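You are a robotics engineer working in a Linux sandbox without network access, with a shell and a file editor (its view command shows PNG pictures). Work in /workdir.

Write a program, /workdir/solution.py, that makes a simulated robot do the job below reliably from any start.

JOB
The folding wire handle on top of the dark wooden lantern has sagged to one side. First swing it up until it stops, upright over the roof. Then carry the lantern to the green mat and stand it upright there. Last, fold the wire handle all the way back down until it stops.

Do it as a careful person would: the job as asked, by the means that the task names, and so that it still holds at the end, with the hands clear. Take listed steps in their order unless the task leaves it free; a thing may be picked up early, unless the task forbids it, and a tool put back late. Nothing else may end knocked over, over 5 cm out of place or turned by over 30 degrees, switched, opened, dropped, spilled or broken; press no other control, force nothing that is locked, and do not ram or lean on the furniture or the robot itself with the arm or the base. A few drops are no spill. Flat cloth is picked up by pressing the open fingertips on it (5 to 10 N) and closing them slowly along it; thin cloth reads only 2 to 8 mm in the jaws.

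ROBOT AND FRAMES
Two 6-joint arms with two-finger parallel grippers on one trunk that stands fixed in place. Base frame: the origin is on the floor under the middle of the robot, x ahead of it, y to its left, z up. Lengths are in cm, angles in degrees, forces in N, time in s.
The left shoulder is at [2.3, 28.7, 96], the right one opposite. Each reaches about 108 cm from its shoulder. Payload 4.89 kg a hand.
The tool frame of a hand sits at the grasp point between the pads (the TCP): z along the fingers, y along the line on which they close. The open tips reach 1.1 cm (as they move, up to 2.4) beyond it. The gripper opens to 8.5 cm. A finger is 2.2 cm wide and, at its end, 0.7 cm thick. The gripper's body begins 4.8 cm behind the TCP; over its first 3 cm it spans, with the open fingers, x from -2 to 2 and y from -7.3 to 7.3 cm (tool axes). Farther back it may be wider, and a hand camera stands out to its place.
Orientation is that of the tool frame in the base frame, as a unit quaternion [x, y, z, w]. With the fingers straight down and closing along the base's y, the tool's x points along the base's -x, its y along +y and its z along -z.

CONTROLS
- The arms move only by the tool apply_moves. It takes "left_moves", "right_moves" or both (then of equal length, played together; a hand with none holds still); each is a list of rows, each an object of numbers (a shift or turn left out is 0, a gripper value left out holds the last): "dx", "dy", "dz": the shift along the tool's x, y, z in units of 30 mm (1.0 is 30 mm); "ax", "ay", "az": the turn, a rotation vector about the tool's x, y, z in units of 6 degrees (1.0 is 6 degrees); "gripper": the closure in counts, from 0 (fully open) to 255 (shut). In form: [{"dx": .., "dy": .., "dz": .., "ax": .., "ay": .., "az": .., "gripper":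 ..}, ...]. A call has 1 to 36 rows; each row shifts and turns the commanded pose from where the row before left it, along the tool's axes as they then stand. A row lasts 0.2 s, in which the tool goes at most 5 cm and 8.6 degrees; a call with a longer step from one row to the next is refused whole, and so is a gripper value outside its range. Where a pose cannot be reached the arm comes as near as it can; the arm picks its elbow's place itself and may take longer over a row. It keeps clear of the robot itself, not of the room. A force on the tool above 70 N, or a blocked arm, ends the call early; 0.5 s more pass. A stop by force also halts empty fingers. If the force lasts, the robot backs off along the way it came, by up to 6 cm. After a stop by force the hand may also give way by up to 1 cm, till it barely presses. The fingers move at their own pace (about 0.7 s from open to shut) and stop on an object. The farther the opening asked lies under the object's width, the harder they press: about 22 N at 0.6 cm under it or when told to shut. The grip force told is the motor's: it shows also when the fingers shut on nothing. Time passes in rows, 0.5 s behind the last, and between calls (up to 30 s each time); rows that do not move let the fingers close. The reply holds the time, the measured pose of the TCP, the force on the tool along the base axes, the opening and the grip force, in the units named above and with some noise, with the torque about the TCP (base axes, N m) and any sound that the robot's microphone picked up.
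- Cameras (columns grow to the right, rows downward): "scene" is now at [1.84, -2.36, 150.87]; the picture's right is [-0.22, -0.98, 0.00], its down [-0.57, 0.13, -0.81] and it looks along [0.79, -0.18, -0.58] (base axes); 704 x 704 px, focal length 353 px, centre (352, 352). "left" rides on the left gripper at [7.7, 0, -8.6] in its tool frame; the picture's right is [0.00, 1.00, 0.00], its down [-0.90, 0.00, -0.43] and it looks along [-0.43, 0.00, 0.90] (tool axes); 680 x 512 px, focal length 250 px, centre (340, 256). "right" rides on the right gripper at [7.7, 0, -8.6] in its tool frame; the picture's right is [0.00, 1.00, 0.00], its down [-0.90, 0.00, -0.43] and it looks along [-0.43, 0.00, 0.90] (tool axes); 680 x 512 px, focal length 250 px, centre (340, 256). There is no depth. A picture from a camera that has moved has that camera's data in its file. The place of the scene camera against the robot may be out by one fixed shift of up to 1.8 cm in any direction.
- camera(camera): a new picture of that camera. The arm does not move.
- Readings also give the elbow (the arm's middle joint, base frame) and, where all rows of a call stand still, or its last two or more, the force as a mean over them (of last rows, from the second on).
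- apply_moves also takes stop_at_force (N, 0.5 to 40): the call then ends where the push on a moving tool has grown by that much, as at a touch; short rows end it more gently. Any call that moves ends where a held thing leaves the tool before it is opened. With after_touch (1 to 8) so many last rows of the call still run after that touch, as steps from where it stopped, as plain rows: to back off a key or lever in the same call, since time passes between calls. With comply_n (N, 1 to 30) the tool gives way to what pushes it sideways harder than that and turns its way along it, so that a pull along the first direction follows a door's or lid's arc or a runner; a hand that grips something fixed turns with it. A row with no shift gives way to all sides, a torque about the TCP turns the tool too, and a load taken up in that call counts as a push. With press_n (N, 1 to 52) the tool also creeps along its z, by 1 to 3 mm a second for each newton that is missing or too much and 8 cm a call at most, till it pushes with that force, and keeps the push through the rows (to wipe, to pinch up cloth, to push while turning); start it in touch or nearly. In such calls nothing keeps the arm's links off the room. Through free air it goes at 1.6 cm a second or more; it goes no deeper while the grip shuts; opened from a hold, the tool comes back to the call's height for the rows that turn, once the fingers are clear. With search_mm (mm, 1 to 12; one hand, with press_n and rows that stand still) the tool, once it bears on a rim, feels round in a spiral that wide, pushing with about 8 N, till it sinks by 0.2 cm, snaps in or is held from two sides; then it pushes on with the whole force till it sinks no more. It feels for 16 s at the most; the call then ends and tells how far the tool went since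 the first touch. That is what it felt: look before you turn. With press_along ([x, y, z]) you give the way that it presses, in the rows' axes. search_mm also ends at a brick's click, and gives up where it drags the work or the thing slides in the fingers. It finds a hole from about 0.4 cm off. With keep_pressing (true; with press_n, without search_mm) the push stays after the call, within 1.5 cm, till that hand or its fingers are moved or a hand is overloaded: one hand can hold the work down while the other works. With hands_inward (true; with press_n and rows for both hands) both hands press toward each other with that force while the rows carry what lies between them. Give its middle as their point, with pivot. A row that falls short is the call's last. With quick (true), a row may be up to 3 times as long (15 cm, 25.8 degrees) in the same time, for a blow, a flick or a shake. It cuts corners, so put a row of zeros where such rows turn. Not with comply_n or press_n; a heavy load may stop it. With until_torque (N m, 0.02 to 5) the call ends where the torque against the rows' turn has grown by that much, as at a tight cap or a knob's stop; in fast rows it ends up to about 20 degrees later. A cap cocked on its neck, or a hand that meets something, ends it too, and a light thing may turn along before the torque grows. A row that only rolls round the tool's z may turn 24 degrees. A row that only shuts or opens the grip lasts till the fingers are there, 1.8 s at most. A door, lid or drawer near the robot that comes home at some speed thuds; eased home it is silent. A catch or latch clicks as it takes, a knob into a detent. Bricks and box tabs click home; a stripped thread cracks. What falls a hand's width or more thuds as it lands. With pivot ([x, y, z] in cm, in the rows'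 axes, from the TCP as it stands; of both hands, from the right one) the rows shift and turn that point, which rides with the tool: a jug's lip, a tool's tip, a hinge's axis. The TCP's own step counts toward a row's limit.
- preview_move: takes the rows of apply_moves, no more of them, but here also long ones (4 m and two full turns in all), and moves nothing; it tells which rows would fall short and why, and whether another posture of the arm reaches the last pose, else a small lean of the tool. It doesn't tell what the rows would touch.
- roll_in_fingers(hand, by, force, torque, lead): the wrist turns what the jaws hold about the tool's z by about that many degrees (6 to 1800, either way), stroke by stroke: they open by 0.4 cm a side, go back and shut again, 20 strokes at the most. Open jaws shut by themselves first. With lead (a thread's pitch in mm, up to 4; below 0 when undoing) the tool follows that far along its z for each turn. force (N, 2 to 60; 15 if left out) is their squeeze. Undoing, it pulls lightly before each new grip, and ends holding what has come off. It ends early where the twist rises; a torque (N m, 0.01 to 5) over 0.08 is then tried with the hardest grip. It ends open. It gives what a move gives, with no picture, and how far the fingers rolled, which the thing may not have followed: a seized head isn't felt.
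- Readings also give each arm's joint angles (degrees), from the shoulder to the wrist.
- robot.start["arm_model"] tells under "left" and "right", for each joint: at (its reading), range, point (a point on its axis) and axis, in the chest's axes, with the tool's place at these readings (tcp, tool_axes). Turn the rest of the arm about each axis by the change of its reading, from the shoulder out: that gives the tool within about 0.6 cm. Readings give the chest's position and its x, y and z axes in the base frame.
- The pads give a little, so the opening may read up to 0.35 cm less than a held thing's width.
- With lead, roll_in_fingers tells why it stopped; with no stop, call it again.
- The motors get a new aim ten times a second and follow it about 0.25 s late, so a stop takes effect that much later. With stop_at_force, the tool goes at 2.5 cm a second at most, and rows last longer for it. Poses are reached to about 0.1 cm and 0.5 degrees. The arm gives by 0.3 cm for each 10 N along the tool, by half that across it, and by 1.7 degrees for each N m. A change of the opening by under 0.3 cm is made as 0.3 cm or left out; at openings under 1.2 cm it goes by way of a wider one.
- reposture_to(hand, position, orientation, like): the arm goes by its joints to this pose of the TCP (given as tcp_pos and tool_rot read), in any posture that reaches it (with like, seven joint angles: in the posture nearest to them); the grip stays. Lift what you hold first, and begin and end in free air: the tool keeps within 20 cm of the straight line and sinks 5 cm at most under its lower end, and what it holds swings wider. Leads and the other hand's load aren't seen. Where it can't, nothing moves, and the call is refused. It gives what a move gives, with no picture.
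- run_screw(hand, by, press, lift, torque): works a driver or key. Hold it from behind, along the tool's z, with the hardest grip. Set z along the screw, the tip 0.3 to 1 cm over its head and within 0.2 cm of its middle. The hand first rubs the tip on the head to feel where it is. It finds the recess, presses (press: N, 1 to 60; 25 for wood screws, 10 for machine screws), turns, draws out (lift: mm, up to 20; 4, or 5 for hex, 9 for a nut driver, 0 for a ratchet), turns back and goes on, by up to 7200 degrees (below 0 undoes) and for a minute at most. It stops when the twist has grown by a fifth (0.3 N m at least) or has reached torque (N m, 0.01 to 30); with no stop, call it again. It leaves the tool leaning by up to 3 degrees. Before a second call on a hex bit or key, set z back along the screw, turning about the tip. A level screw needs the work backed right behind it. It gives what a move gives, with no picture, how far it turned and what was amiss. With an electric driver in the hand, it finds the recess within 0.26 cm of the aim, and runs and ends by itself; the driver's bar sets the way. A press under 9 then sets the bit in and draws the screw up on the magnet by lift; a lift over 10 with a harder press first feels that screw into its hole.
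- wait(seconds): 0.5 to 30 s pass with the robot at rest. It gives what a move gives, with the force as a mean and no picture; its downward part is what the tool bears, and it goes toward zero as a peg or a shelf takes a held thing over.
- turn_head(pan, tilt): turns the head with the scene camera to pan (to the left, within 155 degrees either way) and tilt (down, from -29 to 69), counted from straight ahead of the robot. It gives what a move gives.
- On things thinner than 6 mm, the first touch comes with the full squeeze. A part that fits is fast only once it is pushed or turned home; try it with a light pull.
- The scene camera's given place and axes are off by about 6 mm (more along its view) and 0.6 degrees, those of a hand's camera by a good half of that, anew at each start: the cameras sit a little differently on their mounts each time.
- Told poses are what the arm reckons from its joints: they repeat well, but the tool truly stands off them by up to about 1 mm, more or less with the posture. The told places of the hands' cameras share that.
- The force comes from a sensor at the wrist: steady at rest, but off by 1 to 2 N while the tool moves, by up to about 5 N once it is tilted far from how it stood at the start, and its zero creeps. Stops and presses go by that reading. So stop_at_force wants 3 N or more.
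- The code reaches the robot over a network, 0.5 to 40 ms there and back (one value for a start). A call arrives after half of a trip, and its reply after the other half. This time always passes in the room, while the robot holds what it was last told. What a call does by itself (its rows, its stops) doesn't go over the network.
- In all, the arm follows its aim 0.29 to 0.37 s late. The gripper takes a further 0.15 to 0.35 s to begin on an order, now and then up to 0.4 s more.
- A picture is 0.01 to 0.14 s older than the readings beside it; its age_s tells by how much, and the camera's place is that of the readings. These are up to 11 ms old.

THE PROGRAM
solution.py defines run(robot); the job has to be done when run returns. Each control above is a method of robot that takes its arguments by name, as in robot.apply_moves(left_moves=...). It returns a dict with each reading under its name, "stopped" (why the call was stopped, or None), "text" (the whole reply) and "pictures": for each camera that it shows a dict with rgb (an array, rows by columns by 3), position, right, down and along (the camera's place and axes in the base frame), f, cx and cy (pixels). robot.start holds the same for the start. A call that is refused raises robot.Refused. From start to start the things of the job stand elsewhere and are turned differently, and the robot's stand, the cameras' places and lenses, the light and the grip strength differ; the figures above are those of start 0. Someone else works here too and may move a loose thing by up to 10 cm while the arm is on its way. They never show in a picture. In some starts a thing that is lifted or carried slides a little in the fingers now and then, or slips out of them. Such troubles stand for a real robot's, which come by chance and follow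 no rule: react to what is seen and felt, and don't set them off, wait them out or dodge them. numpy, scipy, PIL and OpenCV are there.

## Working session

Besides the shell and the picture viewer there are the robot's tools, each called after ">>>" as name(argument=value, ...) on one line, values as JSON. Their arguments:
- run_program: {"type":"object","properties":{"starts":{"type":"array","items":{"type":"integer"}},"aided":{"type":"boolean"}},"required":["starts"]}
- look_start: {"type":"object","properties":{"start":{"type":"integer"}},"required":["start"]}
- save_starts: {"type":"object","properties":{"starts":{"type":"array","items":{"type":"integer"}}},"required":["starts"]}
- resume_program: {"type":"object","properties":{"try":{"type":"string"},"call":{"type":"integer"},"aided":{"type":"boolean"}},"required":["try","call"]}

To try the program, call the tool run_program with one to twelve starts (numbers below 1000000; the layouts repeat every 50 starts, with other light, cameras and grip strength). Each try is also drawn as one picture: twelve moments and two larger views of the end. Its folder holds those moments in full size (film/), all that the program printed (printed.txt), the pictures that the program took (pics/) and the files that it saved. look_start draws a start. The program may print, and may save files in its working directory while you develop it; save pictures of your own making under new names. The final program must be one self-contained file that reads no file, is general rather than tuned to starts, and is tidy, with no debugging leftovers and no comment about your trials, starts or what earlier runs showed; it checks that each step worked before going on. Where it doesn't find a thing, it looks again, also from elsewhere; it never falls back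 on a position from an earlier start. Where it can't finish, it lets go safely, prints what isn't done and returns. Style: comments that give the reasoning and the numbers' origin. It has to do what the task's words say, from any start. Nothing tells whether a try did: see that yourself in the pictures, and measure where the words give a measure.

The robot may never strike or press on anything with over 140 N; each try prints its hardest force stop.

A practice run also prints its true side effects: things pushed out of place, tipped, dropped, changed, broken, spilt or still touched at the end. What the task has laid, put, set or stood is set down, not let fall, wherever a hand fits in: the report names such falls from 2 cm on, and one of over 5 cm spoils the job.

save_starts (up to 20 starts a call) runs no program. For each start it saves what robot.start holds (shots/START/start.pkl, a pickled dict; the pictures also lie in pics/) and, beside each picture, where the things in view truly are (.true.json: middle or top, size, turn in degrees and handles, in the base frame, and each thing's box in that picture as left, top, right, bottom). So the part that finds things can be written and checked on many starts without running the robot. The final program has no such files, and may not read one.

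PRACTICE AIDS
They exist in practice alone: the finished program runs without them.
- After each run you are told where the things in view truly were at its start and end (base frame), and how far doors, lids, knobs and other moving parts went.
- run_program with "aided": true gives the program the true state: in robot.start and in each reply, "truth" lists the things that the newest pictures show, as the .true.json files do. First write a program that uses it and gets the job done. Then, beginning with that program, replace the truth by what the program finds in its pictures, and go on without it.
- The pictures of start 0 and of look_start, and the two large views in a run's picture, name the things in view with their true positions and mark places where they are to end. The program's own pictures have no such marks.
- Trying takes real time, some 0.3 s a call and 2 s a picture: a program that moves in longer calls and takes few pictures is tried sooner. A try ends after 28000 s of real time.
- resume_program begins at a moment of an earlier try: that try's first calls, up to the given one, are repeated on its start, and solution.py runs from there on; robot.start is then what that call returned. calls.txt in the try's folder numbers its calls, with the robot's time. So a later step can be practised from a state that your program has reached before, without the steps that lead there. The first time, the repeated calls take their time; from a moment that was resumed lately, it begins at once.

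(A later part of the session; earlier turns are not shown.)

```bash
cd /workdir; ls -R runs/002_start0; cat runs/002_start0/calls.txt | cut -c1-200; python3 -c "
import cv2,numpy as np,glob
f=sorted(glob.glob('runs/002_start0/pics/*left.png'));print(f)
ims=[cv2.imread(x) for x in f[-8:]]
cv2.imwrite('pics/a.png',np.vstack([np.hstack(ims[0:2]),np.hstack(ims[2:4])]))
cv2.imwrite('pics/b.png',np.vstack([np.hstack(ims[4:6]),np.hstack(ims[6:8])]))
"
```

```text
runs/002_start0:
calls.txt
film
film.png
pics
printed.txt
solution.py

runs/002_start0/film:
00_0s.png
01_0s.png
02_5s.png
03_5s.png
04_5s.png
05_11s.png
06_11s.png
07_20s.png
08_20s.png
09_20s.png
10_20s.png
11_20s.png

runs/002_start0/pics:
000_left.json
000_left.png
000_right.json
000_right.png
000_scene.json
000_scene.png
002_left.json
002_left.png
004_left.json
004_left.png
007_left.json
007_left.png
009_left.json
009_left.png
011_left.json
011_left.png
014_left.json
014_left.png
016_left.json
016_left.png
019_left.json
019_left.png
1 2.7 s apply_moves
2 2.7 s camera
3 3.8 s apply_moves
4 3.8 s camera
5 5.1 s apply_moves
6 5.1 s camera
7 7.6 s apply_moves
8 7.6 s camera
9 8.9 s apply_moves
10 8.9 s camera
11 11.2 s apply_moves
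12 11.2 s camera
13 14.7 s apply_moves
14 14.7 s camera
15 19.6 s apply_moves
16 19.7 s camera
['runs/002_start0/pics/000_left.png', 'runs/002_start0/pics/002_left.png', 'runs/002_start0/pics/004_left.png', 'runs/002_start0/pics/007_left.png', 'runs/002_start0/pics/009_left.png', 'runs/002_start0/pics/011_left.png', 'runs/002_start0/pics/014_left.png', 'runs/002_start0/pics/016_left.png', 'runs/002_start0/pics/019_left.png']
```

View /workdir/pics/a.png

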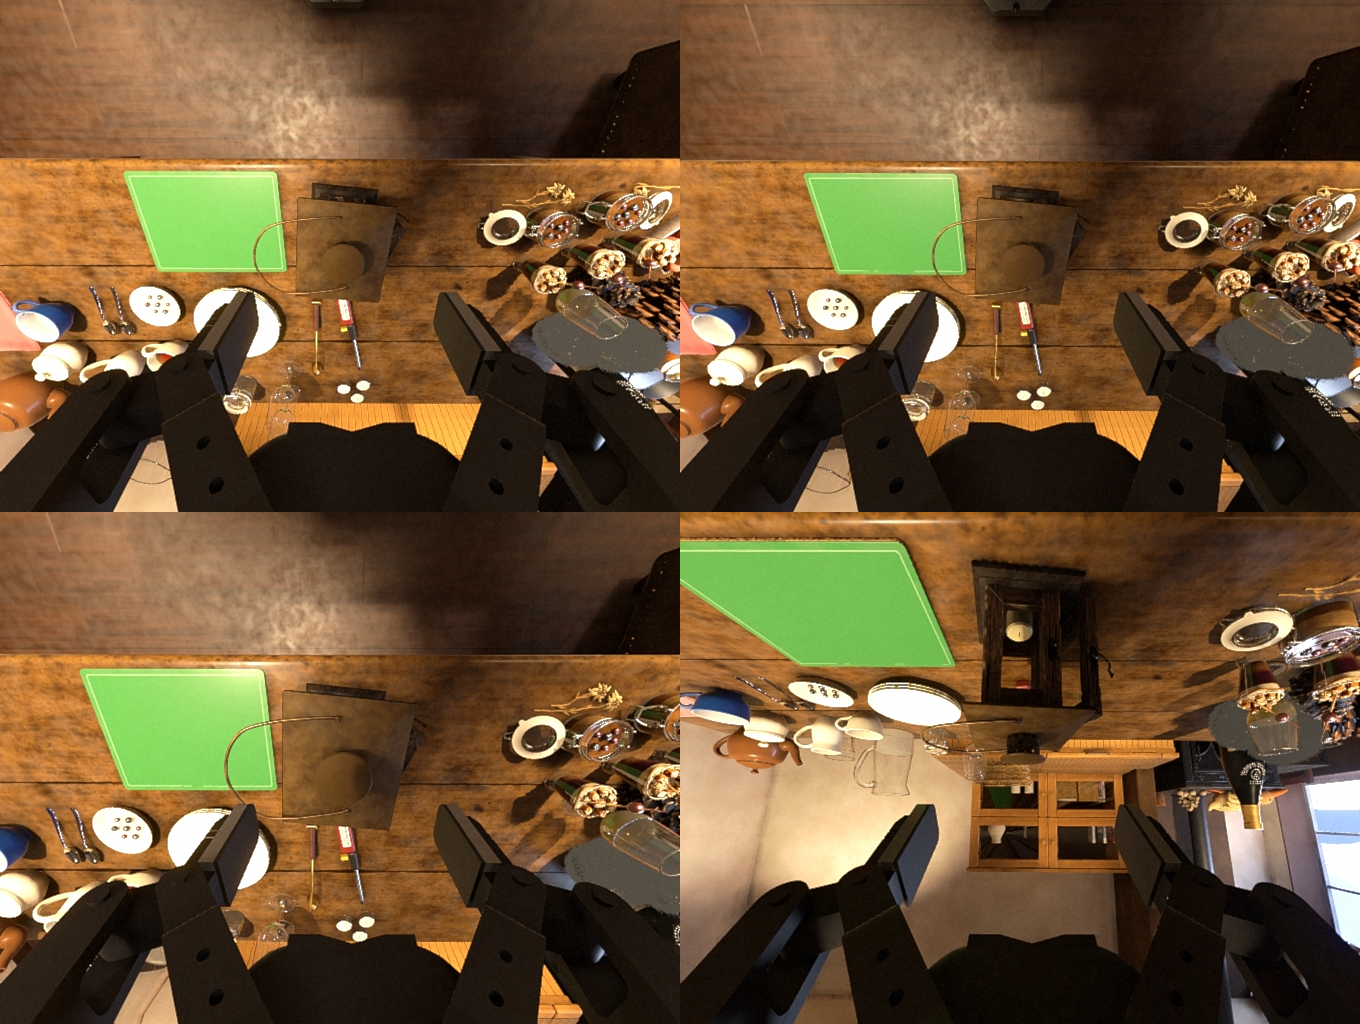

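View /workdir/pics/b.png

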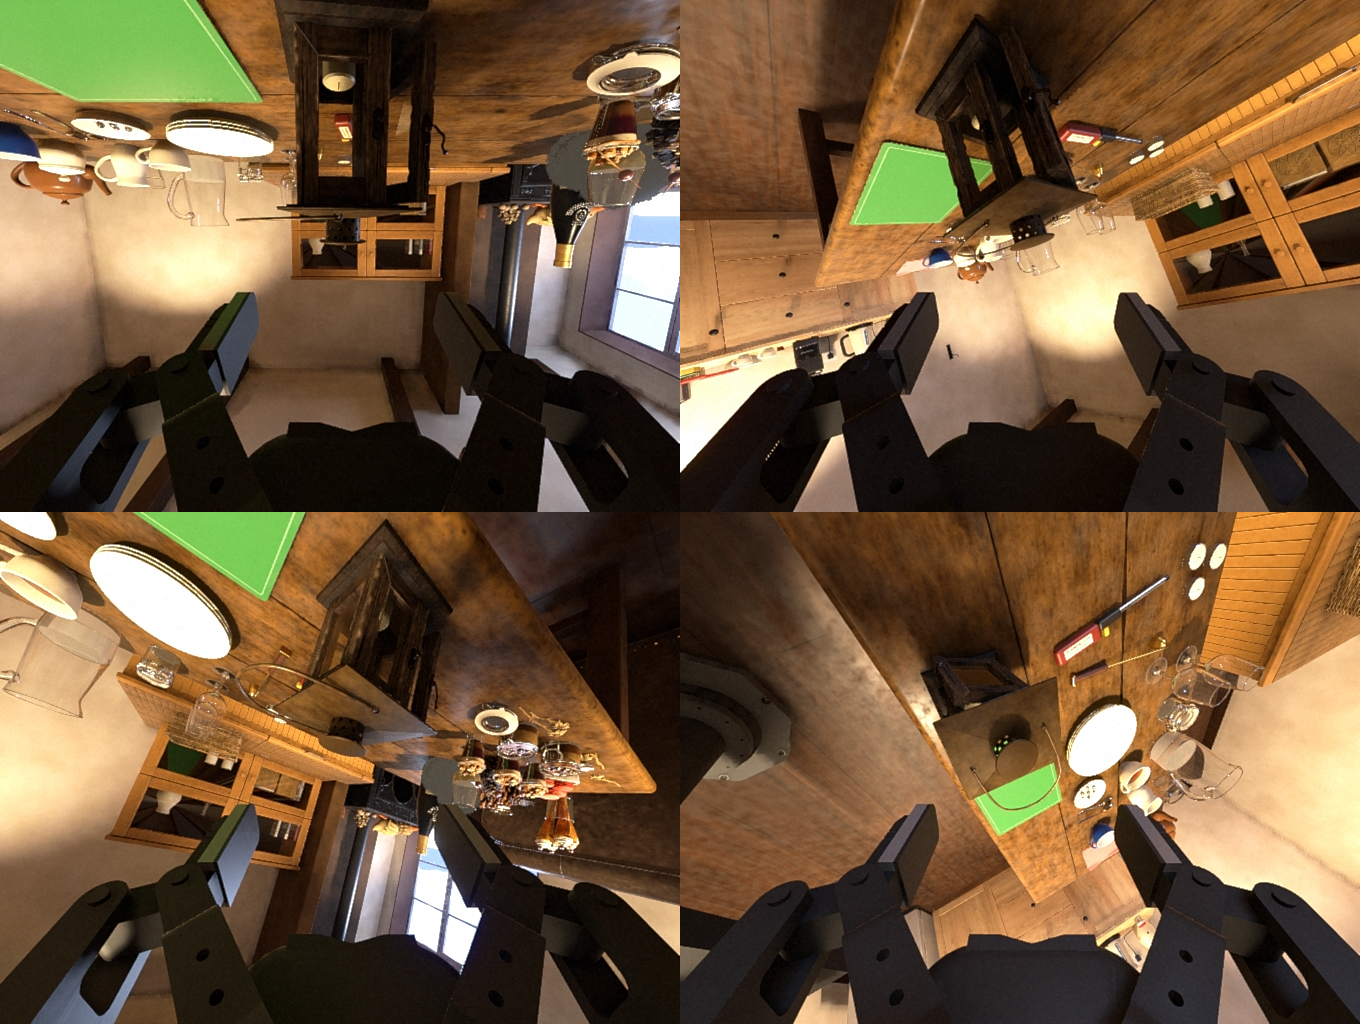

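```bash
cd /workdir; cat > util.py <<'E'
import numpy as np, cv2, json
def load(path):
    c=json.load(open(path+'.json')); c={k:(np.array(v) if isinstance(v,list) else v) for k,v in c.items()}
    c['rgb']=cv2.imread(path+'.png')[:,:,::-1].copy(); return c
def proj(c,P):
    d=np.asarray(P,float)-c['position']; z=d@c['along']
    return np.stack([c['cx']+c['f']*(d@c['right'])/z,c['cy']+c['f']*(d@c['down'])/z],-1)
def rect(c,o,u,v,ur,vr,res,off=0.5):
    U,V=np.meshgrid(np.arange(ur[0],ur[1],res),np.arange(vr[0],vr[1],res))
    P=o+U[...,None]*u+V[...,None]*v
    px=(proj(c,P)-off).astype(np.float32)
    return cv2.remap(c['rgb'],px[...,0],px[...,1],cv2.INTER_CUBIC)
def grid(im,ur,vr,res):
    im=im.copy()
    for a in range(int(np.ceil(ur[0])),int(ur[1])+1):
        for b in range(int(np.ceil(vr[0])),int(vr[1])+1):
            cv2.circle(im,(int(round((a-ur[0])/res)),int(round((b-vr[0])/res))),1,(255,0,0) if a%5==0 and b%5==0 else (0,255,255),-1)
    return im
def save(n,im): cv2.imwrite('pics/'+n+'.png',im[:,:,::-1] if im.ndim==3 else im)
def tile(ims,n):
    ims=list(ims)
    while len(ims)%n: ims.append(np.zeros_like(ims[0]))
    return np.vstack([np.hstack(ims[i:i+n]) for i in range(0,len(ims),n)])
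E
python3 -c "
from util import *
o=np.array([81.3,1.8,93.1]); a=np.radians(-84.4); u=np.array([np.cos(a),np.sin(a),0]); v=np.array([-u[1],u[0],0]); z=np.array([0,0,1.])
ims=[]
for n in ['002','007','019','016']:
    c=load(f'runs/002_start0/pics/{n}_left')
    im=rect(c,o,u+z*0.035,v,(-11,15),(-9,9),0.04)
    ims.append(grid(im,(-11,15),(-9,9),0.04))
save('a',tile(ims,2))
ims=[]
for n in ['009','011']:
    c=load(f'runs/002_start0/pics/{n}_left'); print(c['position'])
    im=rect(c,o,u,-z,(-13,15),(-6,28),0.04)
    im=(255*(im/255.)**0.6).astype(np.uint8)
    ims.append(grid(im,(-13,15),(-6,28),0.04))
save('b',tile(ims,2))
"
```

```text
[ 51.82   1.89 102.48]
[51.68  1.84 92.81]
```

View /workdir/pics/a.png

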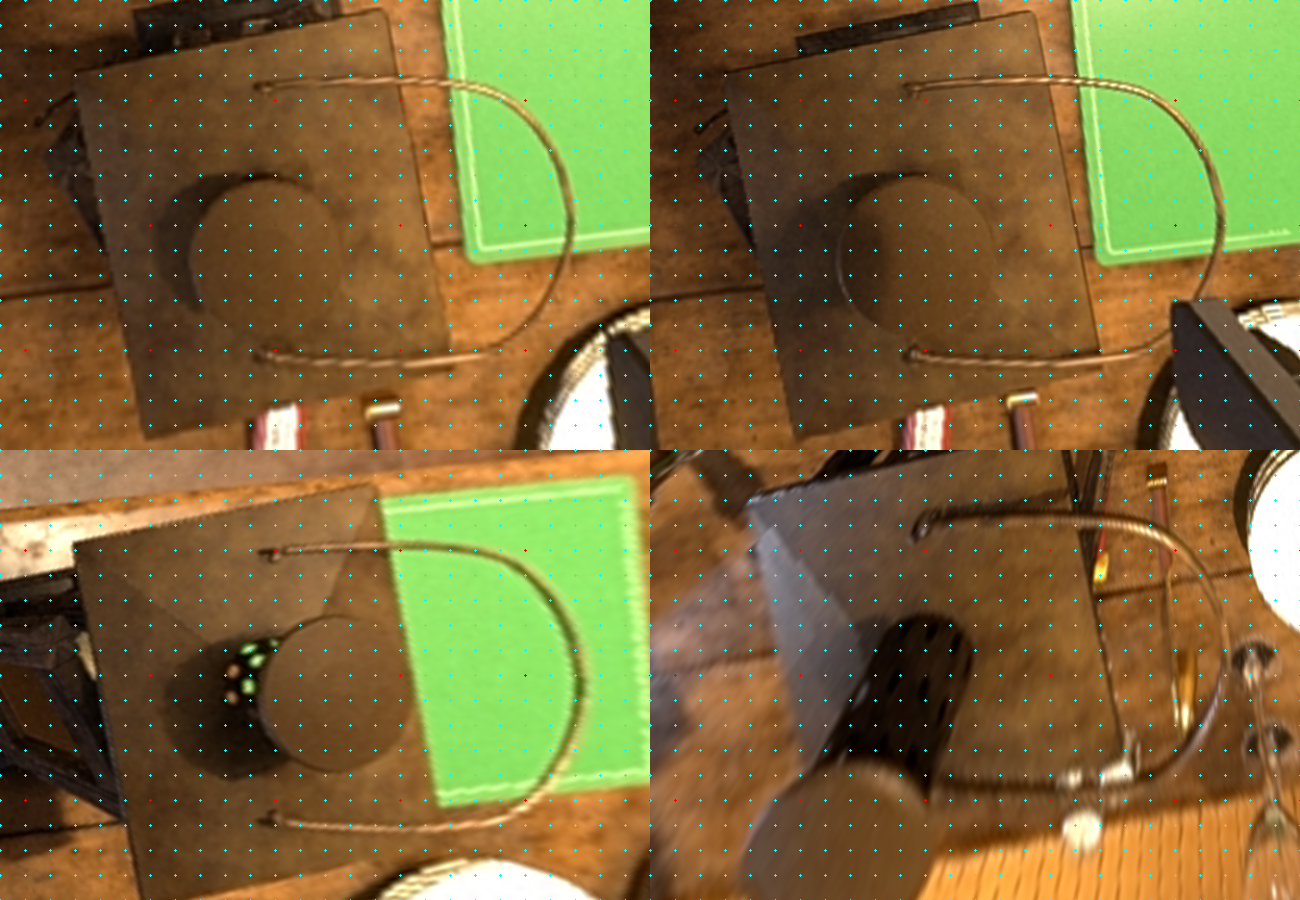

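View /workdir/pics/b.png

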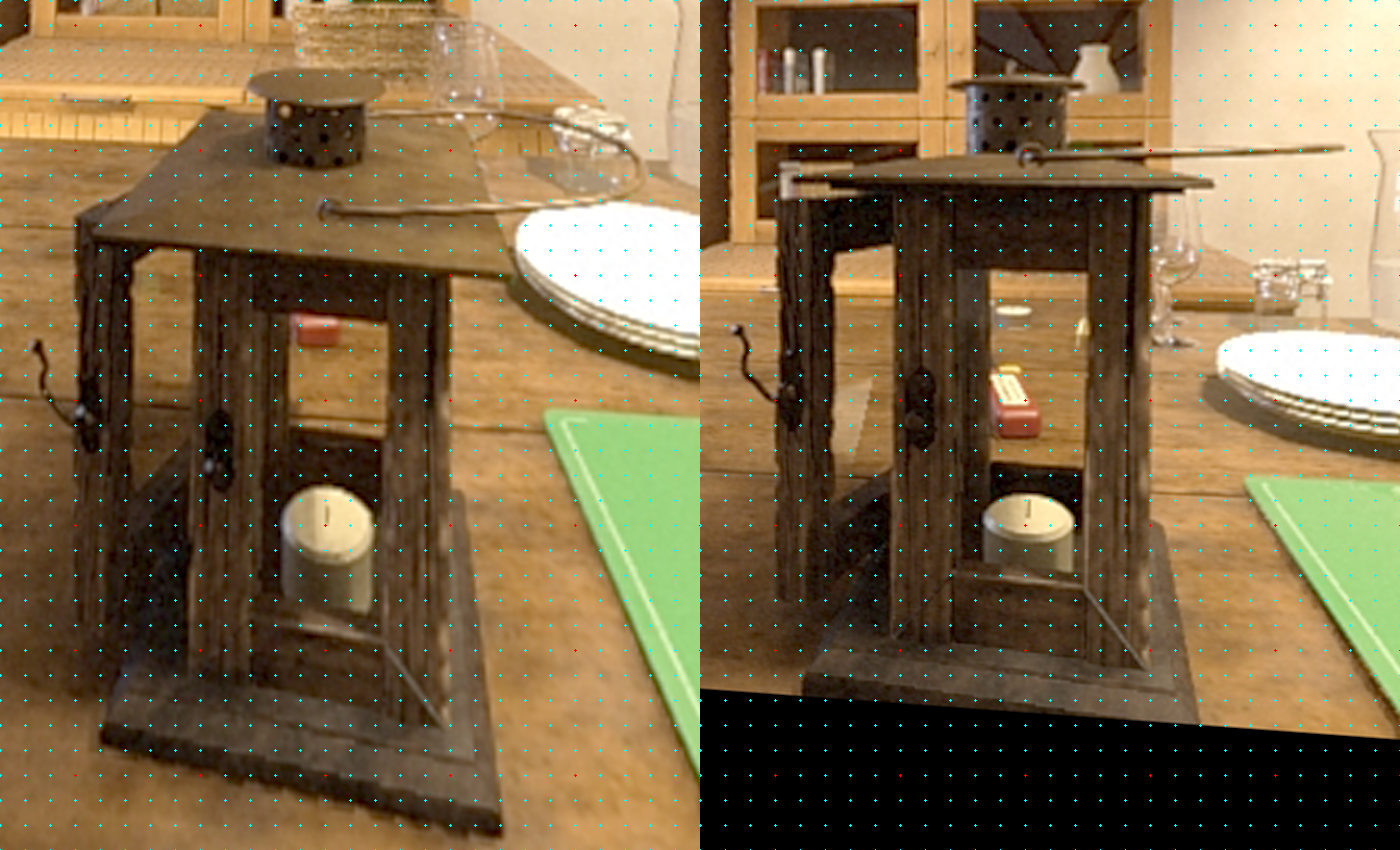

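```bash
cd /workdir; python3 -c "
from util import *
ims=[]
for s in range(20):
    c=load(f'shots/{s}/pics/000_scene')
    im=rect(c,np.array([0,0,75.]),np.array([0,-1.,0]),np.array([-1.,0,0]),(-70,60),(-130,-55),0.35)
    im=(255*(im/255.)**0.7).astype(np.uint8)
    for x in range(60,130,10):
        for y in range(-50,70,10): cv2.circle(im,(int((70-y)/.35),int((130-x)/.35)),1,(255,0,0) if x==80 or y==0 else (0,255,255),-1)
    cv2.putText(im,str(s),(5,20),0,.6,(255,255,255),2)
    ims.append(im)
save('a',tile(ims,4))
"
cat > solution.py <<'E'
import numpy as np, pickle
from scipy.spatial.transform import Rotation as Rot
np.set_printoptions(precision=2,suppress=True)
class Arm:
    def __init__(s, robot, side):
        s.r=robot; s.side=side; s.sync(robot.start)
    def sync(s,rep):
        s.p=np.array(rep[s.side+'_tcp_pos'],float); s.R=Rot.from_quat(rep[s.side+'_tool_rot']).as_matrix()
    def rows(s, poses, grip=None):
        out=[]; p,R=s.p,s.R
        for q,Q in poses:
            d=R.T@(q-p)/3; a=np.degrees(Rot.from_matrix(R.T@Q).as_rotvec())/6
            row=dict(dx=d[0],dy=d[1],dz=d[2],ax=a[0],ay=a[1],az=a[2])
            row={k:float(v) for k,v in row.items()}
            if grip is not None: row['gripper']=grip
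            out.append(row); p,R=q,Q
        return out
    def line(s,q,Q,step=3.5,ang=7):
        rv=Rot.from_matrix(s.R.T@Q).as_rotvec()
        n=int(max(1,np.ceil(np.linalg.norm(q-s.p)/step),np.ceil(np.degrees(np.linalg.norm(rv))/ang)))
        return [(s.p+(q-s.p)*k/n, s.R@Rot.from_rotvec(rv*k/n).as_matrix()) for k in range(1,n+1)]
    def play(s,poses,grip=None,tag='',still=0,**kw):
        poses=list(poses)+[poses[-1]]*still
        rep=s.r.apply_moves(**{s.side+'_moves':s.rows(poses,grip)},**kw)
        s.p,s.R=poses[-1]
        S=s.side; T={t['name']:t for t in rep['truth']}; h=T.get('lantern handle',{}); l=T.get('wooden lantern',{})
        print(tag,'err',np.array(rep[S+'_tcp_pos'])-s.p,rep['stopped'],'F',rep[S+'_contact_force'],rep[S+'_torque'],'w',rep[S+'_grip_width'],rep[S+'_finger_force'],'|',h.get('now'),h.get('pivot'),h.get('handles'),l.get('tilt'),l.get('yaw'),l.get('foot_top_z'),{k:v for k,v in rep.items() if k not in s.r.start and 'allow' not in k})
        return rep
    def go(s,q,Q,step=3.5,**kw): return s.play(s.line(np.array(q,float),Q,step),**kw)
    def grip(s,g): return s.play([(s.p,s.R)],grip=g,tag=f'grip {g}',still=3)
Z=np.array([0,0,1.])
def run(robot):
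    T={t['name']:t for t in robot.start['truth']}
    pv=np.array(T['lantern handle']['pivot']); hp=np.array(T['lantern handle']['handles'][0])
    u=hp-pv; u[2]=0; u/=np.linalg.norm(u); v=np.cross(Z,u)
    a=Arm(robot,'left')
    def apex(t): t=np.radians(t); return pv+12.27*(u*np.sin(t)+Z*np.cos(t))
    y=-u; z=-Z; Q=np.c_[np.cross(y,z),y,z]
    a.go(apex(88)+8*Z,Q,still=3)
    for g in (50,100,150,200,220,235,255,170): a.grip(g)
    robot.camera(camera='left')
    a.go(apex(88),Q,step=1.5,still=3)
    robot.camera(camera='left')
    a.grip(255)
    robot.camera(camera='left')
    t0=88
    for t in (80,70,60,45):
        a.play([(apex(k),Q) for k in np.linspace(t0,t,5)[1:]],tag=str(t),still=4); t0=t
    a.grip(170); a.grip(170); robot.camera(camera='left'); a.grip(255)
    for t in (30,20,10,5,2,0,-2,-4,0):
        a.play([(apex(k),Q) for k in np.linspace(t0,t,5)[1:]],tag=str(t),still=4); t0=t
    robot.camera(camera='left')
    for h in (0.3,0.6,1,2,4,1,0.5,0.2,0,-0.2):
        a.go(apex(0)+h*Z,Q,step=.5,still=4,tag=f'h {h}')
    a.grip(170); a.grip(255)
    for t in (5,10,20,40,60,80,85,88,90,92,88):
        a.play([(apex(k),Q) for k in np.linspace(t0,t,5)[1:]],tag=str(t),still=4); t0=t
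    a.grip(170)
    a.go(apex(88)+8*Z,Q,still=3)
E
```

```text
(no output)
```

>>> run_program(starts=[13], aided=true)

```text
start 13: the program ran to its end; ended at 109 s after 57 calls; force stops 0; side effects: none; picture: runs/003_start13/film.png
truly, at the start (base frame, cm): lantern handle middle [72.9, 7.1, 93.4], turned to 88.0 degrees (shut 0.0, open 88.0); wooden lantern middle [75.3, 13.7, 85.6], turned -118.0 degrees; table mat top [78.0, -20.0, 75.6], turned -90.0 degrees; lantern hook middle [75.6, 24.0, 85.4], turned to 160.0 degrees (shut 0.0, open 175.0)
truly, at the end (base frame, cm): lantern handle middle [72.8, 6.9, 93.4], turned to 88.0 degrees (shut 0.0, open 88.0); wooden lantern middle [75.2, 13.5, 85.6], turned -118.0 degrees; table mat top [78.0, -20.0, 75.6], turned -90.0 degrees; lantern door middle [78.2, 19.0, 84.2], turned to 19.1 degrees (shut 0.0, open 120.0); candle stub middle [74.0, 13.5, 77.9], turned -164.0 degrees; lantern hook middle [75.6, 23.9, 85.4], turned to 160.1 degrees (shut 0.0, open 175.0); table mat middle [78.0, -20.0, 75.3], turned -90.0 degrees; gas lighter middle [106.1, 8.8, 76.0], turned 10.0 degrees; left table drawer middle [88.3, -6.0, 64.2], slid to 0.0 (shut 0.0, open 32.0); candle snuffer middle [108.1, 0.3, 77.2], turned -2.0 degrees; side plate middle [102.0, -18.0, 77.2], turned -88.0 degrees; side plate middle [102.0, -18.0, 76.6], turned -69.0 degrees; side plate middle [102.0, -18.0, 76.0], turned -113.0 degrees
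truly, parts that move: lantern handle turns from 0 (shut) to 88 (open) degrees: 88 at the start, -5.1 to 88 on the way, 88 at the end; lantern hook turns from 0 (shut) to 175 (open) degrees: 160 at the start, 160 to 160.1 on the way, 160.1 at the end; lantern door turns from 0 (shut) to 120 (open) degrees: 19 at the start, 19 to 19.1 on the way, 19.1 at the end; left table drawer slides from 0 (shut) to 320 (open) mm: 0 at the start, 0 to 0 on the way, 0 at the end; mousse jar lid turns from 0 (shut) to 215 (open) degrees: 196.1 at the start, 196.1 to 196.1 on the way, 196.1 at the end
, 0.1, -0.02] w 0.39 29.4 | 19.0 [74.9, 13.7, 93.1] [[73.7, 9.8, 104.8]] 0 -118.0 [75.0, 96.3] {'left_mean force': [-0.16, 1.41, -0.19], 'right_mean force': [0.51, -0.29, 0.03]}
40 err [0.01 0.05 0.16] None F [-0.5, 0.1, 0.3] [0.12, 0.06, -0.03] w 0.47 30.8 | 38.9 [74.9, 13.7, 93.1] [[72.7, 6.3, 102.7]] 0 -118.0 [75.0, 96.2] {'left_mean force': [-0.23, 0.39, 0.53], 'right_mean force': [0.51, -0.29, 0.04]}
60 err [0.01 0.01 0.14] None F [0.8, -1.4, 0.6] [-0.02, 0.03, -0.02] w 0.57 31.7 | 59.0 [74.8, 13.7, 93.1] [[71.8, 3.6, 99.5]] 0 -118.0 [75.0, 96.3] {'left_mean force': [0.96, -1.28, 0.68], 'right_mean force': [0.53, -0.28, 0.04]}
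80 err [-0.   -0.04  0.13] None F [0.6, -1.6, 0.3] [0.14, 0.13, -0.03] w 0.6 32.3 | 79.0 [74.9, 13.7, 93.1] [[71.4, 2.1, 95.5]] 0 -118.0 [75.0, 96.2] {'left_mean force': [0.96, -1.94, 0.39], 'right_mean force': [0.51, -0.28, 0.03]}
85 err [-0.01 -0.05  0.15] None F [0.0, -1.9, 0.2] [0.05, 0.08, -0.04] w 0.6 32.0 | 83.8 [74.9, 13.7, 93.1] [[71.4, 2.0, 94.5]] 0 -118.0 [75.0, 96.3] {'left_mean force': [0.5, -1.97, 0.33], 'right_mean force': [0.48, -0.25, 0.03]}
88 err [-0.02 -0.01  0.13] None F [0.9, -2.8, 0.5] [0.07, 0.12, -0.05] w 0.6 32.1 | 86.9 [74.9, 13.7, 93.2] [[71.4, 1.9, 93.8]] 0 -118.0 [75.0, 96.3] {'left_mean force': [0.91, -2.42, 0.57], 'right_mean force': [0.5, -0.26, 0.02]}
90 err [-0.05 -0.02  0.31] None F [0.1, -0.8, 3.6] [0.09, 0.18, -0.06] w 0.6 32.3 | 88.0 [74.8, 13.7, 93.1] [[71.3, 1.9, 93.6]] 0 -118.0 [75.0, 96.2] {'left_mean force': [-0.06, -0.81, 3.49], 'right_mean force': [0.48, -0.26, 0.01]}
92 err [-0.02 -0.03  0.73] None F [0.2, -2.8, 10.8] [0.08, 0.23, -0.03] w 0.6 31.4 | 88.0 [74.9, 13.7, 93.1] [[71.4, 1.9, 93.6]] 0 -118.0 [75.0, 96.2] {'left_mean force': [-0.07, -2.73, 10.86], 'right_mean force': [0.52, -0.29, 0.02]}
88 err [-0.03 -0.02  0.06] None F [0.6, -1.1, -0.2] [-0.04, 0.1, -0.08] w 0.6 32.3 | 87.2 [74.8, 13.7, 93.1] [[71.3, 1.9, 93.8]] 0 -118.0 [75.0, 96.2] {'left_mean force': [0.7, -1.56, -0.29], 'right_mean force': [0.5, -0.27, 0.01]}
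grip 170 err [-0.02 -0.02  0.06] None F [1.2, 0.3, -0.3] [-0.04, 0.17, -0.01] w 2.81 0.1 | 88.0 [74.8, 13.7, 93.1] [[71.3, 1.9, 93.6]] 0 -118.0 [75.0, 96.2] {'left_mean force': [0.87, -0.04, -0.34], 'right_mean force': [0.48, -0.29, 0.01]}
 err [0.02 0.03 0.08] None F [0.9, -0.4, -0.7] [0.07, 0.13, -0.02] w 2.81 0.0 | 88.0 [74.8, 13.7, 93.1] [[71.3, 1.9, 93.6]] 0 -118.0 [75.0, 96.2] {'left_mean force': [0.68, -0.16, -0.37], 'right_mean force': [0.5, -0.3, 0.0]}
```

View /workdir/pics/a.png

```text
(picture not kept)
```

```bash
cd /workdir; cat $(ls -d runs/* | tail -1)/printed.txt
```

```text
 err [-0.05  0.01  0.01] None F [0.7, 0.2, -0.5] [-0.03, 0.1, 0.01] w 8.53 0.0 | 88.0 [74.9, 13.9, 93.1] [[71.4, 2.1, 93.6]] 0 -118.0 [75.0, 96.2] {'left_mean force': [1.04, -0.16, -0.33], 'right_mean force': [0.31, -0.14, 0.01]}
grip 50 err [-0.05  0.02  0.01] None F [0.7, 0.1, -0.2] [-0.01, 0.11, 0.0] w 6.84 0.0 | 88.0 [74.9, 13.9, 93.1] [[71.4, 2.1, 93.6]] 0 -118.0 [75.0, 96.2] {'left_mean force': [0.66, 0.24, -0.38], 'right_mean force': [0.49, -0.22, -0.06]}
grip 100 err [-0.05  0.02  0.01] None F [0.7, 0.6, -0.4] [-0.08, 0.11, 0.01] w 5.25 0.0 | 88.0 [74.9, 13.9, 93.1] [[71.4, 2.1, 93.6]] 0 -118.0 [75.0, 96.2] {'left_mean force': [0.66, 0.26, -0.37], 'right_mean force': [0.5, -0.23, -0.07]}
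grip 150 err [-0.05  0.02  0.01] None F [1.0, 0.1, -0.4] [-0.02, 0.15, 0.0] w 3.51 0.1 | 88.0 [74.9, 13.9, 93.1] [[71.4, 2.1, 93.6]] 0 -118.0 [75.0, 96.2] {'left_mean force': [0.65, 0.27, -0.33], 'right_mean force': [0.49, -0.25, -0.08]}
grip 200 err [-0.05  0.02  0.01] None F [0.8, 0.3, -0.3] [-0.04, 0.11, 0.0] w 1.85 0.0 | 88.0 [74.9, 13.9, 93.1] [[71.4, 2.1, 93.6]] 0 -118.0 [75.0, 96.2] {'left_mean force': [0.64, 0.22, -0.34], 'right_mean force': [0.46, -0.28, -0.06]}
grip 220 err [-0.05  0.02  0.01] None F [0.7, 0.1, -0.4] [-0.01, 0.11, 0.0] w 1.12 0.1 | 88.0 [74.9, 13.9, 93.1] [[71.4, 2.1, 93.6]] 0 -118.0 [75.0, 96.2] {'left_mean force': [0.64, 0.21, -0.35], 'right_mean force': [0.47, -0.26, -0.03]}
grip 235 err [-0.05  0.02  0.01] None F [0.8, 0.3, -0.2] [-0.03, 0.12, 0.0] w 0.68 0.0 | 88.0 [74.9, 13.9, 93.1] [[71.4, 2.1, 93.6]] 0 -118.0 [75.0, 96.2] {'left_mean force': [0.65, 0.17, -0.36], 'right_mean force': [0.47, -0.28, -0.06]}
grip 255 err [-0.05  0.02  0.01] None F [0.8, 0.3, -0.4] [-0.03, 0.11, 0.01] w 0.0 27.3 | 88.0 [74.9, 13.9, 93.1] [[71.4, 2.1, 93.6]] 0 -118.0 [75.0, 96.2] {'left_mean force': [0.64, 0.18, -0.34], 'right_mean force': [0.45, -0.3, -0.01]}
grip 170 err [-0.05  0.02  0.01] None F [0.8, 0.3, -0.2] [-0.03, 0.13, 0.0] w 2.81 0.0 | 88.0 [74.9, 13.9, 93.1] [[71.4, 2.1, 93.6]] 0 -118.0 [75.0, 96.2] {'left_mean force': [0.62, 0.18, -0.37], 'right_mean force': [0.45, -0.28, -0.05]}
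 err [ 0.01 -0.02  0.09] None F [1.0, 0.5, 0.2] [-0.07, 0.13, 0.01] w 2.81 0.1 | 88.0 [74.9, 13.9, 93.1] [[71.4, 2.1, 93.6]] 0 -118.0 [75.0, 96.2] {'left_mean force': [1.03, 0.16, -0.2], 'right_mean force': [0.46, -0.3, -0.04]}
grip 255 err [0.03 0.02 0.09] None F [1.9, 1.9, 0.1] [0.03, 0.13, 0.0] w 0.6 32.3 | 87.9 [74.8, 13.8, 93.2] [[71.4, 2.0, 93.6]] 0 -118.0 [75.0, 96.3] {'left_mean force': [1.7, 1.35, 0.13], 'right_mean force': [0.48, -0.29, -0.05]}
80 err [-0.06 -0.03  0.11] None F [0.2, 0.5, -0.4] [-0.07, 0.02, -0.04] w 0.6 32.3 | 79.8 [74.8, 13.7, 93.1] [[71.4, 2.1, 95.3]] 0 -118.0 [75.0, 96.2] {'left_mean force': [0.65, 0.31, -0.64], 'right_mean force': [0.48, -0.27, -0.02]}
70 err [-0.02 -0.03  0.11] None F [0.4, -0.1, 0.2] [0.0, 0.07, -0.04] w 0.6 31.9 | 69.5 [74.8, 13.7, 93.1] [[71.6, 2.6, 97.5]] 0 -118.0 [75.0, 96.2] {'left_mean force': [0.72, -0.15, -0.01], 'right_mean force': [0.46, -0.29, -0.01]}
60 err [-0.02 -0.03  0.08] None F [0.0, -0.1, 0.3] [-0.05, 0.11, -0.01] w 0.57 31.6 | 59.4 [74.8, 13.7, 93.1] [[71.9, 3.5, 99.4]] 0 -117.0 [75.0, 96.2] {'left_mean force': [0.03, -0.11, -0.13], 'right_mean force': [0.46, -0.26, 0.0]}
45 err [-0.02  0.01  0.08] None F [0.8, 1.3, -1.0] [0.03, 0.11, 0.01] w 0.52 31.1 | 43.8 [74.8, 13.6, 93.2] [[72.4, 5.4, 102.0]] 0 -117.0 [75.0, 96.3] {'left_mean force': [0.91, 0.9, -0.85], 'right_mean force': [0.46, -0.28, 0.02]}
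grip 170 err [-0.02 -0.    0.09] None F [1.3, -0.6, 0.0] [0.02, 0.19, -0.01] w 2.81 0.4 | 51.7 [74.8, 13.6, 93.1] [[72.1, 4.3, 100.8]] 0 -117.0 [75.0, 96.2] {'left_mean force': [1.2, -0.3, -0.15], 'right_mean force': [0.47, -0.28, 0.0]}
grip 170 err [-0.02 -0.    0.09] None F [1.3, -0.4, -0.1] [0.0, 0.2, -0.01] w 2.81 0.3 | 51.7 [74.8, 13.6, 93.1] [[72.1, 4.3, 100.8]] 0 -117.0 [75.0, 96.2] {'left_mean force': [1.2, -0.65, -0.02], 'right_mean force': [0.49, -0.27, -0.01]}
grip 255 err [-0.06 -0.11  0.28] None F [-0.4, -3.1, 3.3] [0.08, 0.12, -0.01] w 0.52 31.4 | 44.9 [74.8, 13.6, 93.2] [[72.4, 5.3, 101.9]] 0 -118.0 [75.0, 96.3] {'left_mean force': [0.07, -2.49, 2.59], 'right_mean force': [0.51, -0.28, 0.0]}
30 err [-0.02 -0.07  0.25] None F [-1.4, -1.2, 3.4] [0.11, 0.1, 0.04] w 0.44 30.5 | 29.3 [74.8, 13.6, 93.1] [[73.1, 7.8, 103.9]] 0 -117.0 [75.0, 96.3] {'left_mean force': [-0.93, -1.31, 3.57], 'right_mean force': [0.48, -0.3, 0.02]}
20 err [-0.04  0.01  0.22] None F [-1.1, 0.0, 2.2] [0.09, 0.09, 0.05] w 0.39 29.8 | 19.1 [74.8, 13.6, 93.2] [[73.7, 9.8, 104.8]] 0 -117.0 [75.0, 96.3] {'left_mean force': [-1.52, 0.11, 1.91], 'right_mean force': [0.51, -0.29, 0.03]}
10 err [-0.03  0.01  0.15] None F [0.3, 0.5, 0.6] [0.11, 0.15, 0.06] w 0.36 29.1 | 8.9 [74.8, 13.6, 93.1] [[74.3, 11.8, 105.3]] 0 -117.0 [75.0, 96.2] {'left_mean force': [0.03, 0.36, 0.77], 'right_mean force': [0.54, -0.27, 0.04]}
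5 err [-0.07 -0.03  0.1 ] None F [-0.6, 0.6, 0.4] [0.07, 0.13, 0.06] w 0.31 28.8 | 4.0 [74.8, 13.6, 93.2] [[74.6, 12.8, 105.4]] 0 -117.0 [75.0, 96.3] {'left_mean force': [-0.5, 0.38, 0.49], 'right_mean force': [0.51, -0.22, 0.04]}
2 err [-0.06 -0.03  0.09] None F [-0.3, 0.1, -0.4] [0.06, 0.07, 0.07] w 0.31 29.0 | 1.1 [74.8, 13.6, 93.1] [[74.7, 13.4, 105.4]] 0 -117.0 [75.0, 96.3] {'left_mean force': [-0.61, 0.04, -0.23], 'right_mean force': [0.52, -0.26, 0.04]}
0 err [-0.04 -0.01  0.07] None F [-0.6, -0.2, -0.5] [0.02, 0.04, 0.08] w 0.31 28.5 | -1.2 [74.8, 13.6, 93.1] [[74.9, 13.9, 105.4]] 0 -117.0 [75.0, 96.2] {'left_mean force': [-0.7, -0.16, -0.67], 'right_mean force': [0.53, -0.23, 0.06]}
-2 err [-0.04 -0.    0.07] None F [-1.0, -0.5, -0.6] [0.02, 0.07, 0.07] w 0.31 29.3 | -3.2 [74.8, 13.6, 93.2] [[75.0, 14.3, 105.4]] 0 -118.0 [75.0, 96.3] {'left_mean force': [-1.0, -0.53, -0.79], 'right_mean force': [0.53, -0.22, 0.06]}
-4 err [-0.06  0.03  0.04] None F [0.2, -0.7, -0.3] [0.02, 0.13, 0.06] w 0.31 28.7 | -5.1 [74.8, 13.6, 93.1] [[75.1, 14.7, 105.4]] 0 -118.0 [75.0, 96.2] {'left_mean force': [0.02, -0.6, -0.53], 'right_mean force': [0.51, -0.23, 0.05]}
0 err [-0.04  0.05  0.05] None F [0.6, 0.9, -0.9] [-0.08, 0.23, 0.04] w 0.31 29.2 | -1.3 [74.8, 13.6, 93.2] [[74.9, 13.9, 105.4]] 0 -118.0 [75.0, 96.3] {'left_mean force': [0.36, 0.8, -0.77], 'right_mean force': [0.5, -0.26, 0.04]}
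h 0.3 err [ 0.01  0.05 -0.13] None F [1.4, 0.5, -6.9] [-0.06, 0.21, 0.0] w 0.31 29.1 | -0.5 [74.8, 13.7, 93.2] [[74.9, 13.9, 105.5]] 1 -118.0 [75.0, 96.4] {'left_mean force': [1.42, 0.47, -6.76], 'right_mean force': [0.5, -0.23, 0.08]}
h 0.6 err [ 0.02  0.05 -0.11] None F [0.6, 0.0, -6.6] [0.01, 0.09, -0.01] w 0.31 29.1 | -0.4 [74.9, 13.7, 93.6] [[74.9, 13.9, 105.8]] 0 -118.0 [75.3, 96.7] {'left_mean force': [0.86, 0.1, -6.81], 'right_mean force': [0.54, -0.26, 0.06]}
h 1 err [ 0.02  0.04 -0.13] None F [1.2, -0.6, -6.4] [0.1, 0.16, 0.0] w 0.31 28.8 | -0.4 [74.9, 13.7, 94.0] [[75.0, 13.9, 106.3]] 0 -118.0 [75.8, 97.1] {'left_mean force': [0.93, -0.67, -6.43], 'right_mean force': [0.53, -0.25, 0.08]}
h 2 err [0.02 0.04 0.07] None F [0.7, -0.2, -6.2] [0.04, 0.11, -0.02] w 0.31 28.8 | -0.3 [74.9, 13.8, 95.2] [[75.0, 13.9, 107.4]] 0 -118.0 [77.0, 98.3] {'left_mean force': [0.86, -0.12, -6.18], 'right_mean force': [0.51, -0.26, 0.09]}
h 4 err [0.05 0.07 0.11] None F [0.9, 0.8, -7.1] [-0.1, 0.12, -0.02] w 0.31 28.9 | -0.3 [74.9, 13.8, 97.2] [[75.0, 13.9, 109.5]] 0 -118.0 [79.0, 100.3] {'left_mean force': [1.06, 0.29, -6.91], 'right_mean force': [0.49, -0.29, 0.08]}
h 1 err [0.04 0.05 0.09] None F [1.2, 0.2, -6.6] [-0.03, 0.17, 0.02] w 0.31 28.7 | -0.2 [74.9, 13.8, 94.2] [[75.0, 13.9, 106.5]] 0 -118.0 [76.0, 97.3] {'left_mean force': [1.22, -0.02, -6.78], 'right_mean force': [0.48, -0.25, 0.04]}
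h 0.5 err [0.04 0.06 0.1 ] None F [0.7, 0.2, -6.3] [-0.02, 0.12, 0.0] w 0.31 29.2 | -0.1 [74.9, 13.8, 93.7] [[75.0, 13.9, 106.0]] 0 -118.0 [75.5, 96.8] {'left_mean force': [0.75, 0.21, -6.29], 'right_mean force': [0.52, -0.28, 0.03]}
h 0.2 err [0.01 0.05 0.05] None F [1.3, 0.5, -6.7] [-0.05, 0.2, 0.01] w 0.31 28.8 | -0.1 [74.9, 13.8, 93.3] [[74.9, 13.9, 105.6]] 0 -118.0 [75.1, 96.5] {'left_mean force': [1.24, 0.56, -6.67], 'right_mean force': [0.48, -0.26, 0.04]}
h 0 err [0.02 0.05 0.09] None F [1.1, -0.1, -4.8] [-0.06, 0.15, 0.01] w 0.31 29.4 | -0.5 [74.9, 13.7, 93.2] [[75.0, 13.9, 105.5]] 0 -118.0 [75.0, 96.3] {'left_mean force': [0.99, -0.02, -5.0], 'right_mean force': [0.51, -0.26, 0.04]}
h -0.2 err [0.   0.06 0.25] None F [0.0, 0.7, -0.6] [-0.07, 0.1, 0.0] w 0.31 29.3 | -1.2 [74.9, 13.7, 93.2] [[74.9, 13.9, 105.4]] 0 -118.0 [75.0, 96.3] {'left_mean force': [-0.03, 0.56, -1.08], 'right_mean force': [0.54, -0.26, 0.06]}
grip 170 err [0.   0.05 0.25] None F [1.1, -0.1, 0.0] [0.02, 0.15, 0.0] w 2.81 0.1 | -1.2 [74.9, 13.7, 93.1] [[74.9, 13.9, 105.4]] 0 -118.0 [75.0, 96.2] {'left_mean force': [1.03, 0.1, -0.7], 'right_mean force': [0.53, -0.24, 0.08]}
grip 255 err [0.   0.05 0.25] None F [1.1, 0.0, -0.1] [-0.03, 0.16, 0.01] w 0.31 29.3 | -1.2 [74.9, 13.7, 93.1] [[74.9, 13.9, 105.4]] 0 -118.0 [75.0, 96.2] {'left_mean force': [1.15, -0.04, -0.09], 'right_mean force': [0.54, -0.28, 0.06]}
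5 err [-0.02  0.07  0.07] None F [2.0, 0.6, -0.7] [-0.02, 0.21, -0.02] w 0.31 28.8 | 3.9 [74.9, 13.7, 93.1] [[74.6, 12.9, 105.4]] 0 -118.0 [75.0, 96.2] {'left_mean force': [1.84, 0.45, -0.63], 'right_mean force': [0.52, -0.24, 0.1]}
10 err [-0.    0.04  0.1 ] None F [1.0, 1.4, -0.9] [0.0, 0.07, -0.01] w 0.36 29.1 | 8.9 [74.9, 13.7, 93.1] [[74.3, 11.8, 105.3]] 0 -118.0 [75.0, 96.2] {'left_mean force': [1.18, 1.23, -0.85], 'right_mean force': [0.54, -0.26, 0.07]}
20 err [0.   0.05 0.12] None F [-0.3, 1.2, -0.2] [0.03, 0.1, -0.02] w 0.39 29.4 | 19.0 [74.9, 13.7, 93.1] [[73.7, 9.8, 104.8]] 0 -118.0 [75.0, 96.3] {'left_mean force': [-0.16, 1.41, -0.19], 'right_mean force': [0.51, -0.29, 0.03]}
40 err [0.01 0.05 0.16] None F [-0.5, 0.1, 0.3] [0.12, 0.06, -0.03] w 0.47 30.8 | 38.9 [74.9, 13.7, 93.1] [[72.7, 6.3, 102.7]] 0 -118.0 [75.0, 96.2] {'left_mean force': [-0.23, 0.39, 0.53], 'right_mean force': [0.51, -0.29, 0.04]}
60 err [0.01 0.01 0.14] None F [0.8, -1.4, 0.6] [-0.02, 0.03, -0.02] w 0.57 31.7 | 59.0 [74.8, 13.7, 93.1] [[71.8, 3.6, 99.5]] 0 -118.0 [75.0, 96.3] {'left_mean force': [0.96, -1.28, 0.68], 'right_mean force': [0.53, -0.28, 0.04]}
80 err [-0.   -0.04  0.13] None F [0.6, -1.6, 0.3] [0.14, 0.13, -0.03] w 0.6 32.3 | 79.0 [74.9, 13.7, 93.1] [[71.4, 2.1, 95.5]] 0 -118.0 [75.0, 96.2] {'left_mean force': [0.96, -1.94, 0.39], 'right_mean force': [0.51, -0.28, 0.03]}
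85 err [-0.01 -0.05  0.15] None F [0.0, -1.9, 0.2] [0.05, 0.08, -0.04] w 0.6 32.0 | 83.8 [74.9, 13.7, 93.1] [[71.4, 2.0, 94.5]] 0 -118.0 [75.0, 96.3] {'left_mean force': [0.5, -1.97, 0.33], 'right_mean force': [0.48, -0.25, 0.03]}
88 err [-0.02 -0.01  0.13] None F [0.9, -2.8, 0.5] [0.07, 0.12, -0.05] w 0.6 32.1 | 86.9 [74.9, 13.7, 93.2] [[71.4, 1.9, 93.8]] 0 -118.0 [75.0, 96.3] {'left_mean force': [0.91, -2.42, 0.57], 'right_mean force': [0.5, -0.26, 0.02]}
90 err [-0.05 -0.02  0.31] None F [0.1, -0.8, 3.6] [0.09, 0.18, -0.06] w 0.6 32.3 | 88.0 [74.8, 13.7, 93.1] [[71.3, 1.9, 93.6]] 0 -118.0 [75.0, 96.2] {'left_mean force': [-0.06, -0.81, 3.49], 'right_mean force': [0.48, -0.26, 0.01]}
92 err [-0.02 -0.03  0.73] None F [0.2, -2.8, 10.8] [0.08, 0.23, -0.03] w 0.6 31.4 | 88.0 [74.9, 13.7, 93.1] [[71.4, 1.9, 93.6]] 0 -118.0 [75.0, 96.2] {'left_mean force': [-0.07, -2.73, 10.86], 'right_mean force': [0.52, -0.29, 0.02]}
88 err [-0.03 -0.02  0.06] None F [0.6, -1.1, -0.2] [-0.04, 0.1, -0.08] w 0.6 32.3 | 87.2 [74.8, 13.7, 93.1] [[71.3, 1.9, 93.8]] 0 -118.0 [75.0, 96.2] {'left_mean force': [0.7, -1.56, -0.29], 'right_mean force': [0.5, -0.27, 0.01]}
grip 170 err [-0.02 -0.02  0.06] None F [1.2, 0.3, -0.3] [-0.04, 0.17, -0.01] w 2.81 0.1 | 88.0 [74.8, 13.7, 93.1] [[71.3, 1.9, 93.6]] 0 -118.0 [75.0, 96.2] {'left_mean force': [0.87, -0.04, -0.34], 'right_mean force': [0.48, -0.29, 0.01]}
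 err [0.02 0.03 0.08] None F [0.9, -0.4, -0.7] [0.07, 0.13, -0.02] w 2.81 0.0 | 88.0 [74.8, 13.7, 93.1] [[71.3, 1.9, 93.6]] 0 -118.0 [75.0, 96.2] {'left_mean force': [0.68, -0.16, -0.37], 'right_mean force': [0.5, -0.3, 0.0]}
```

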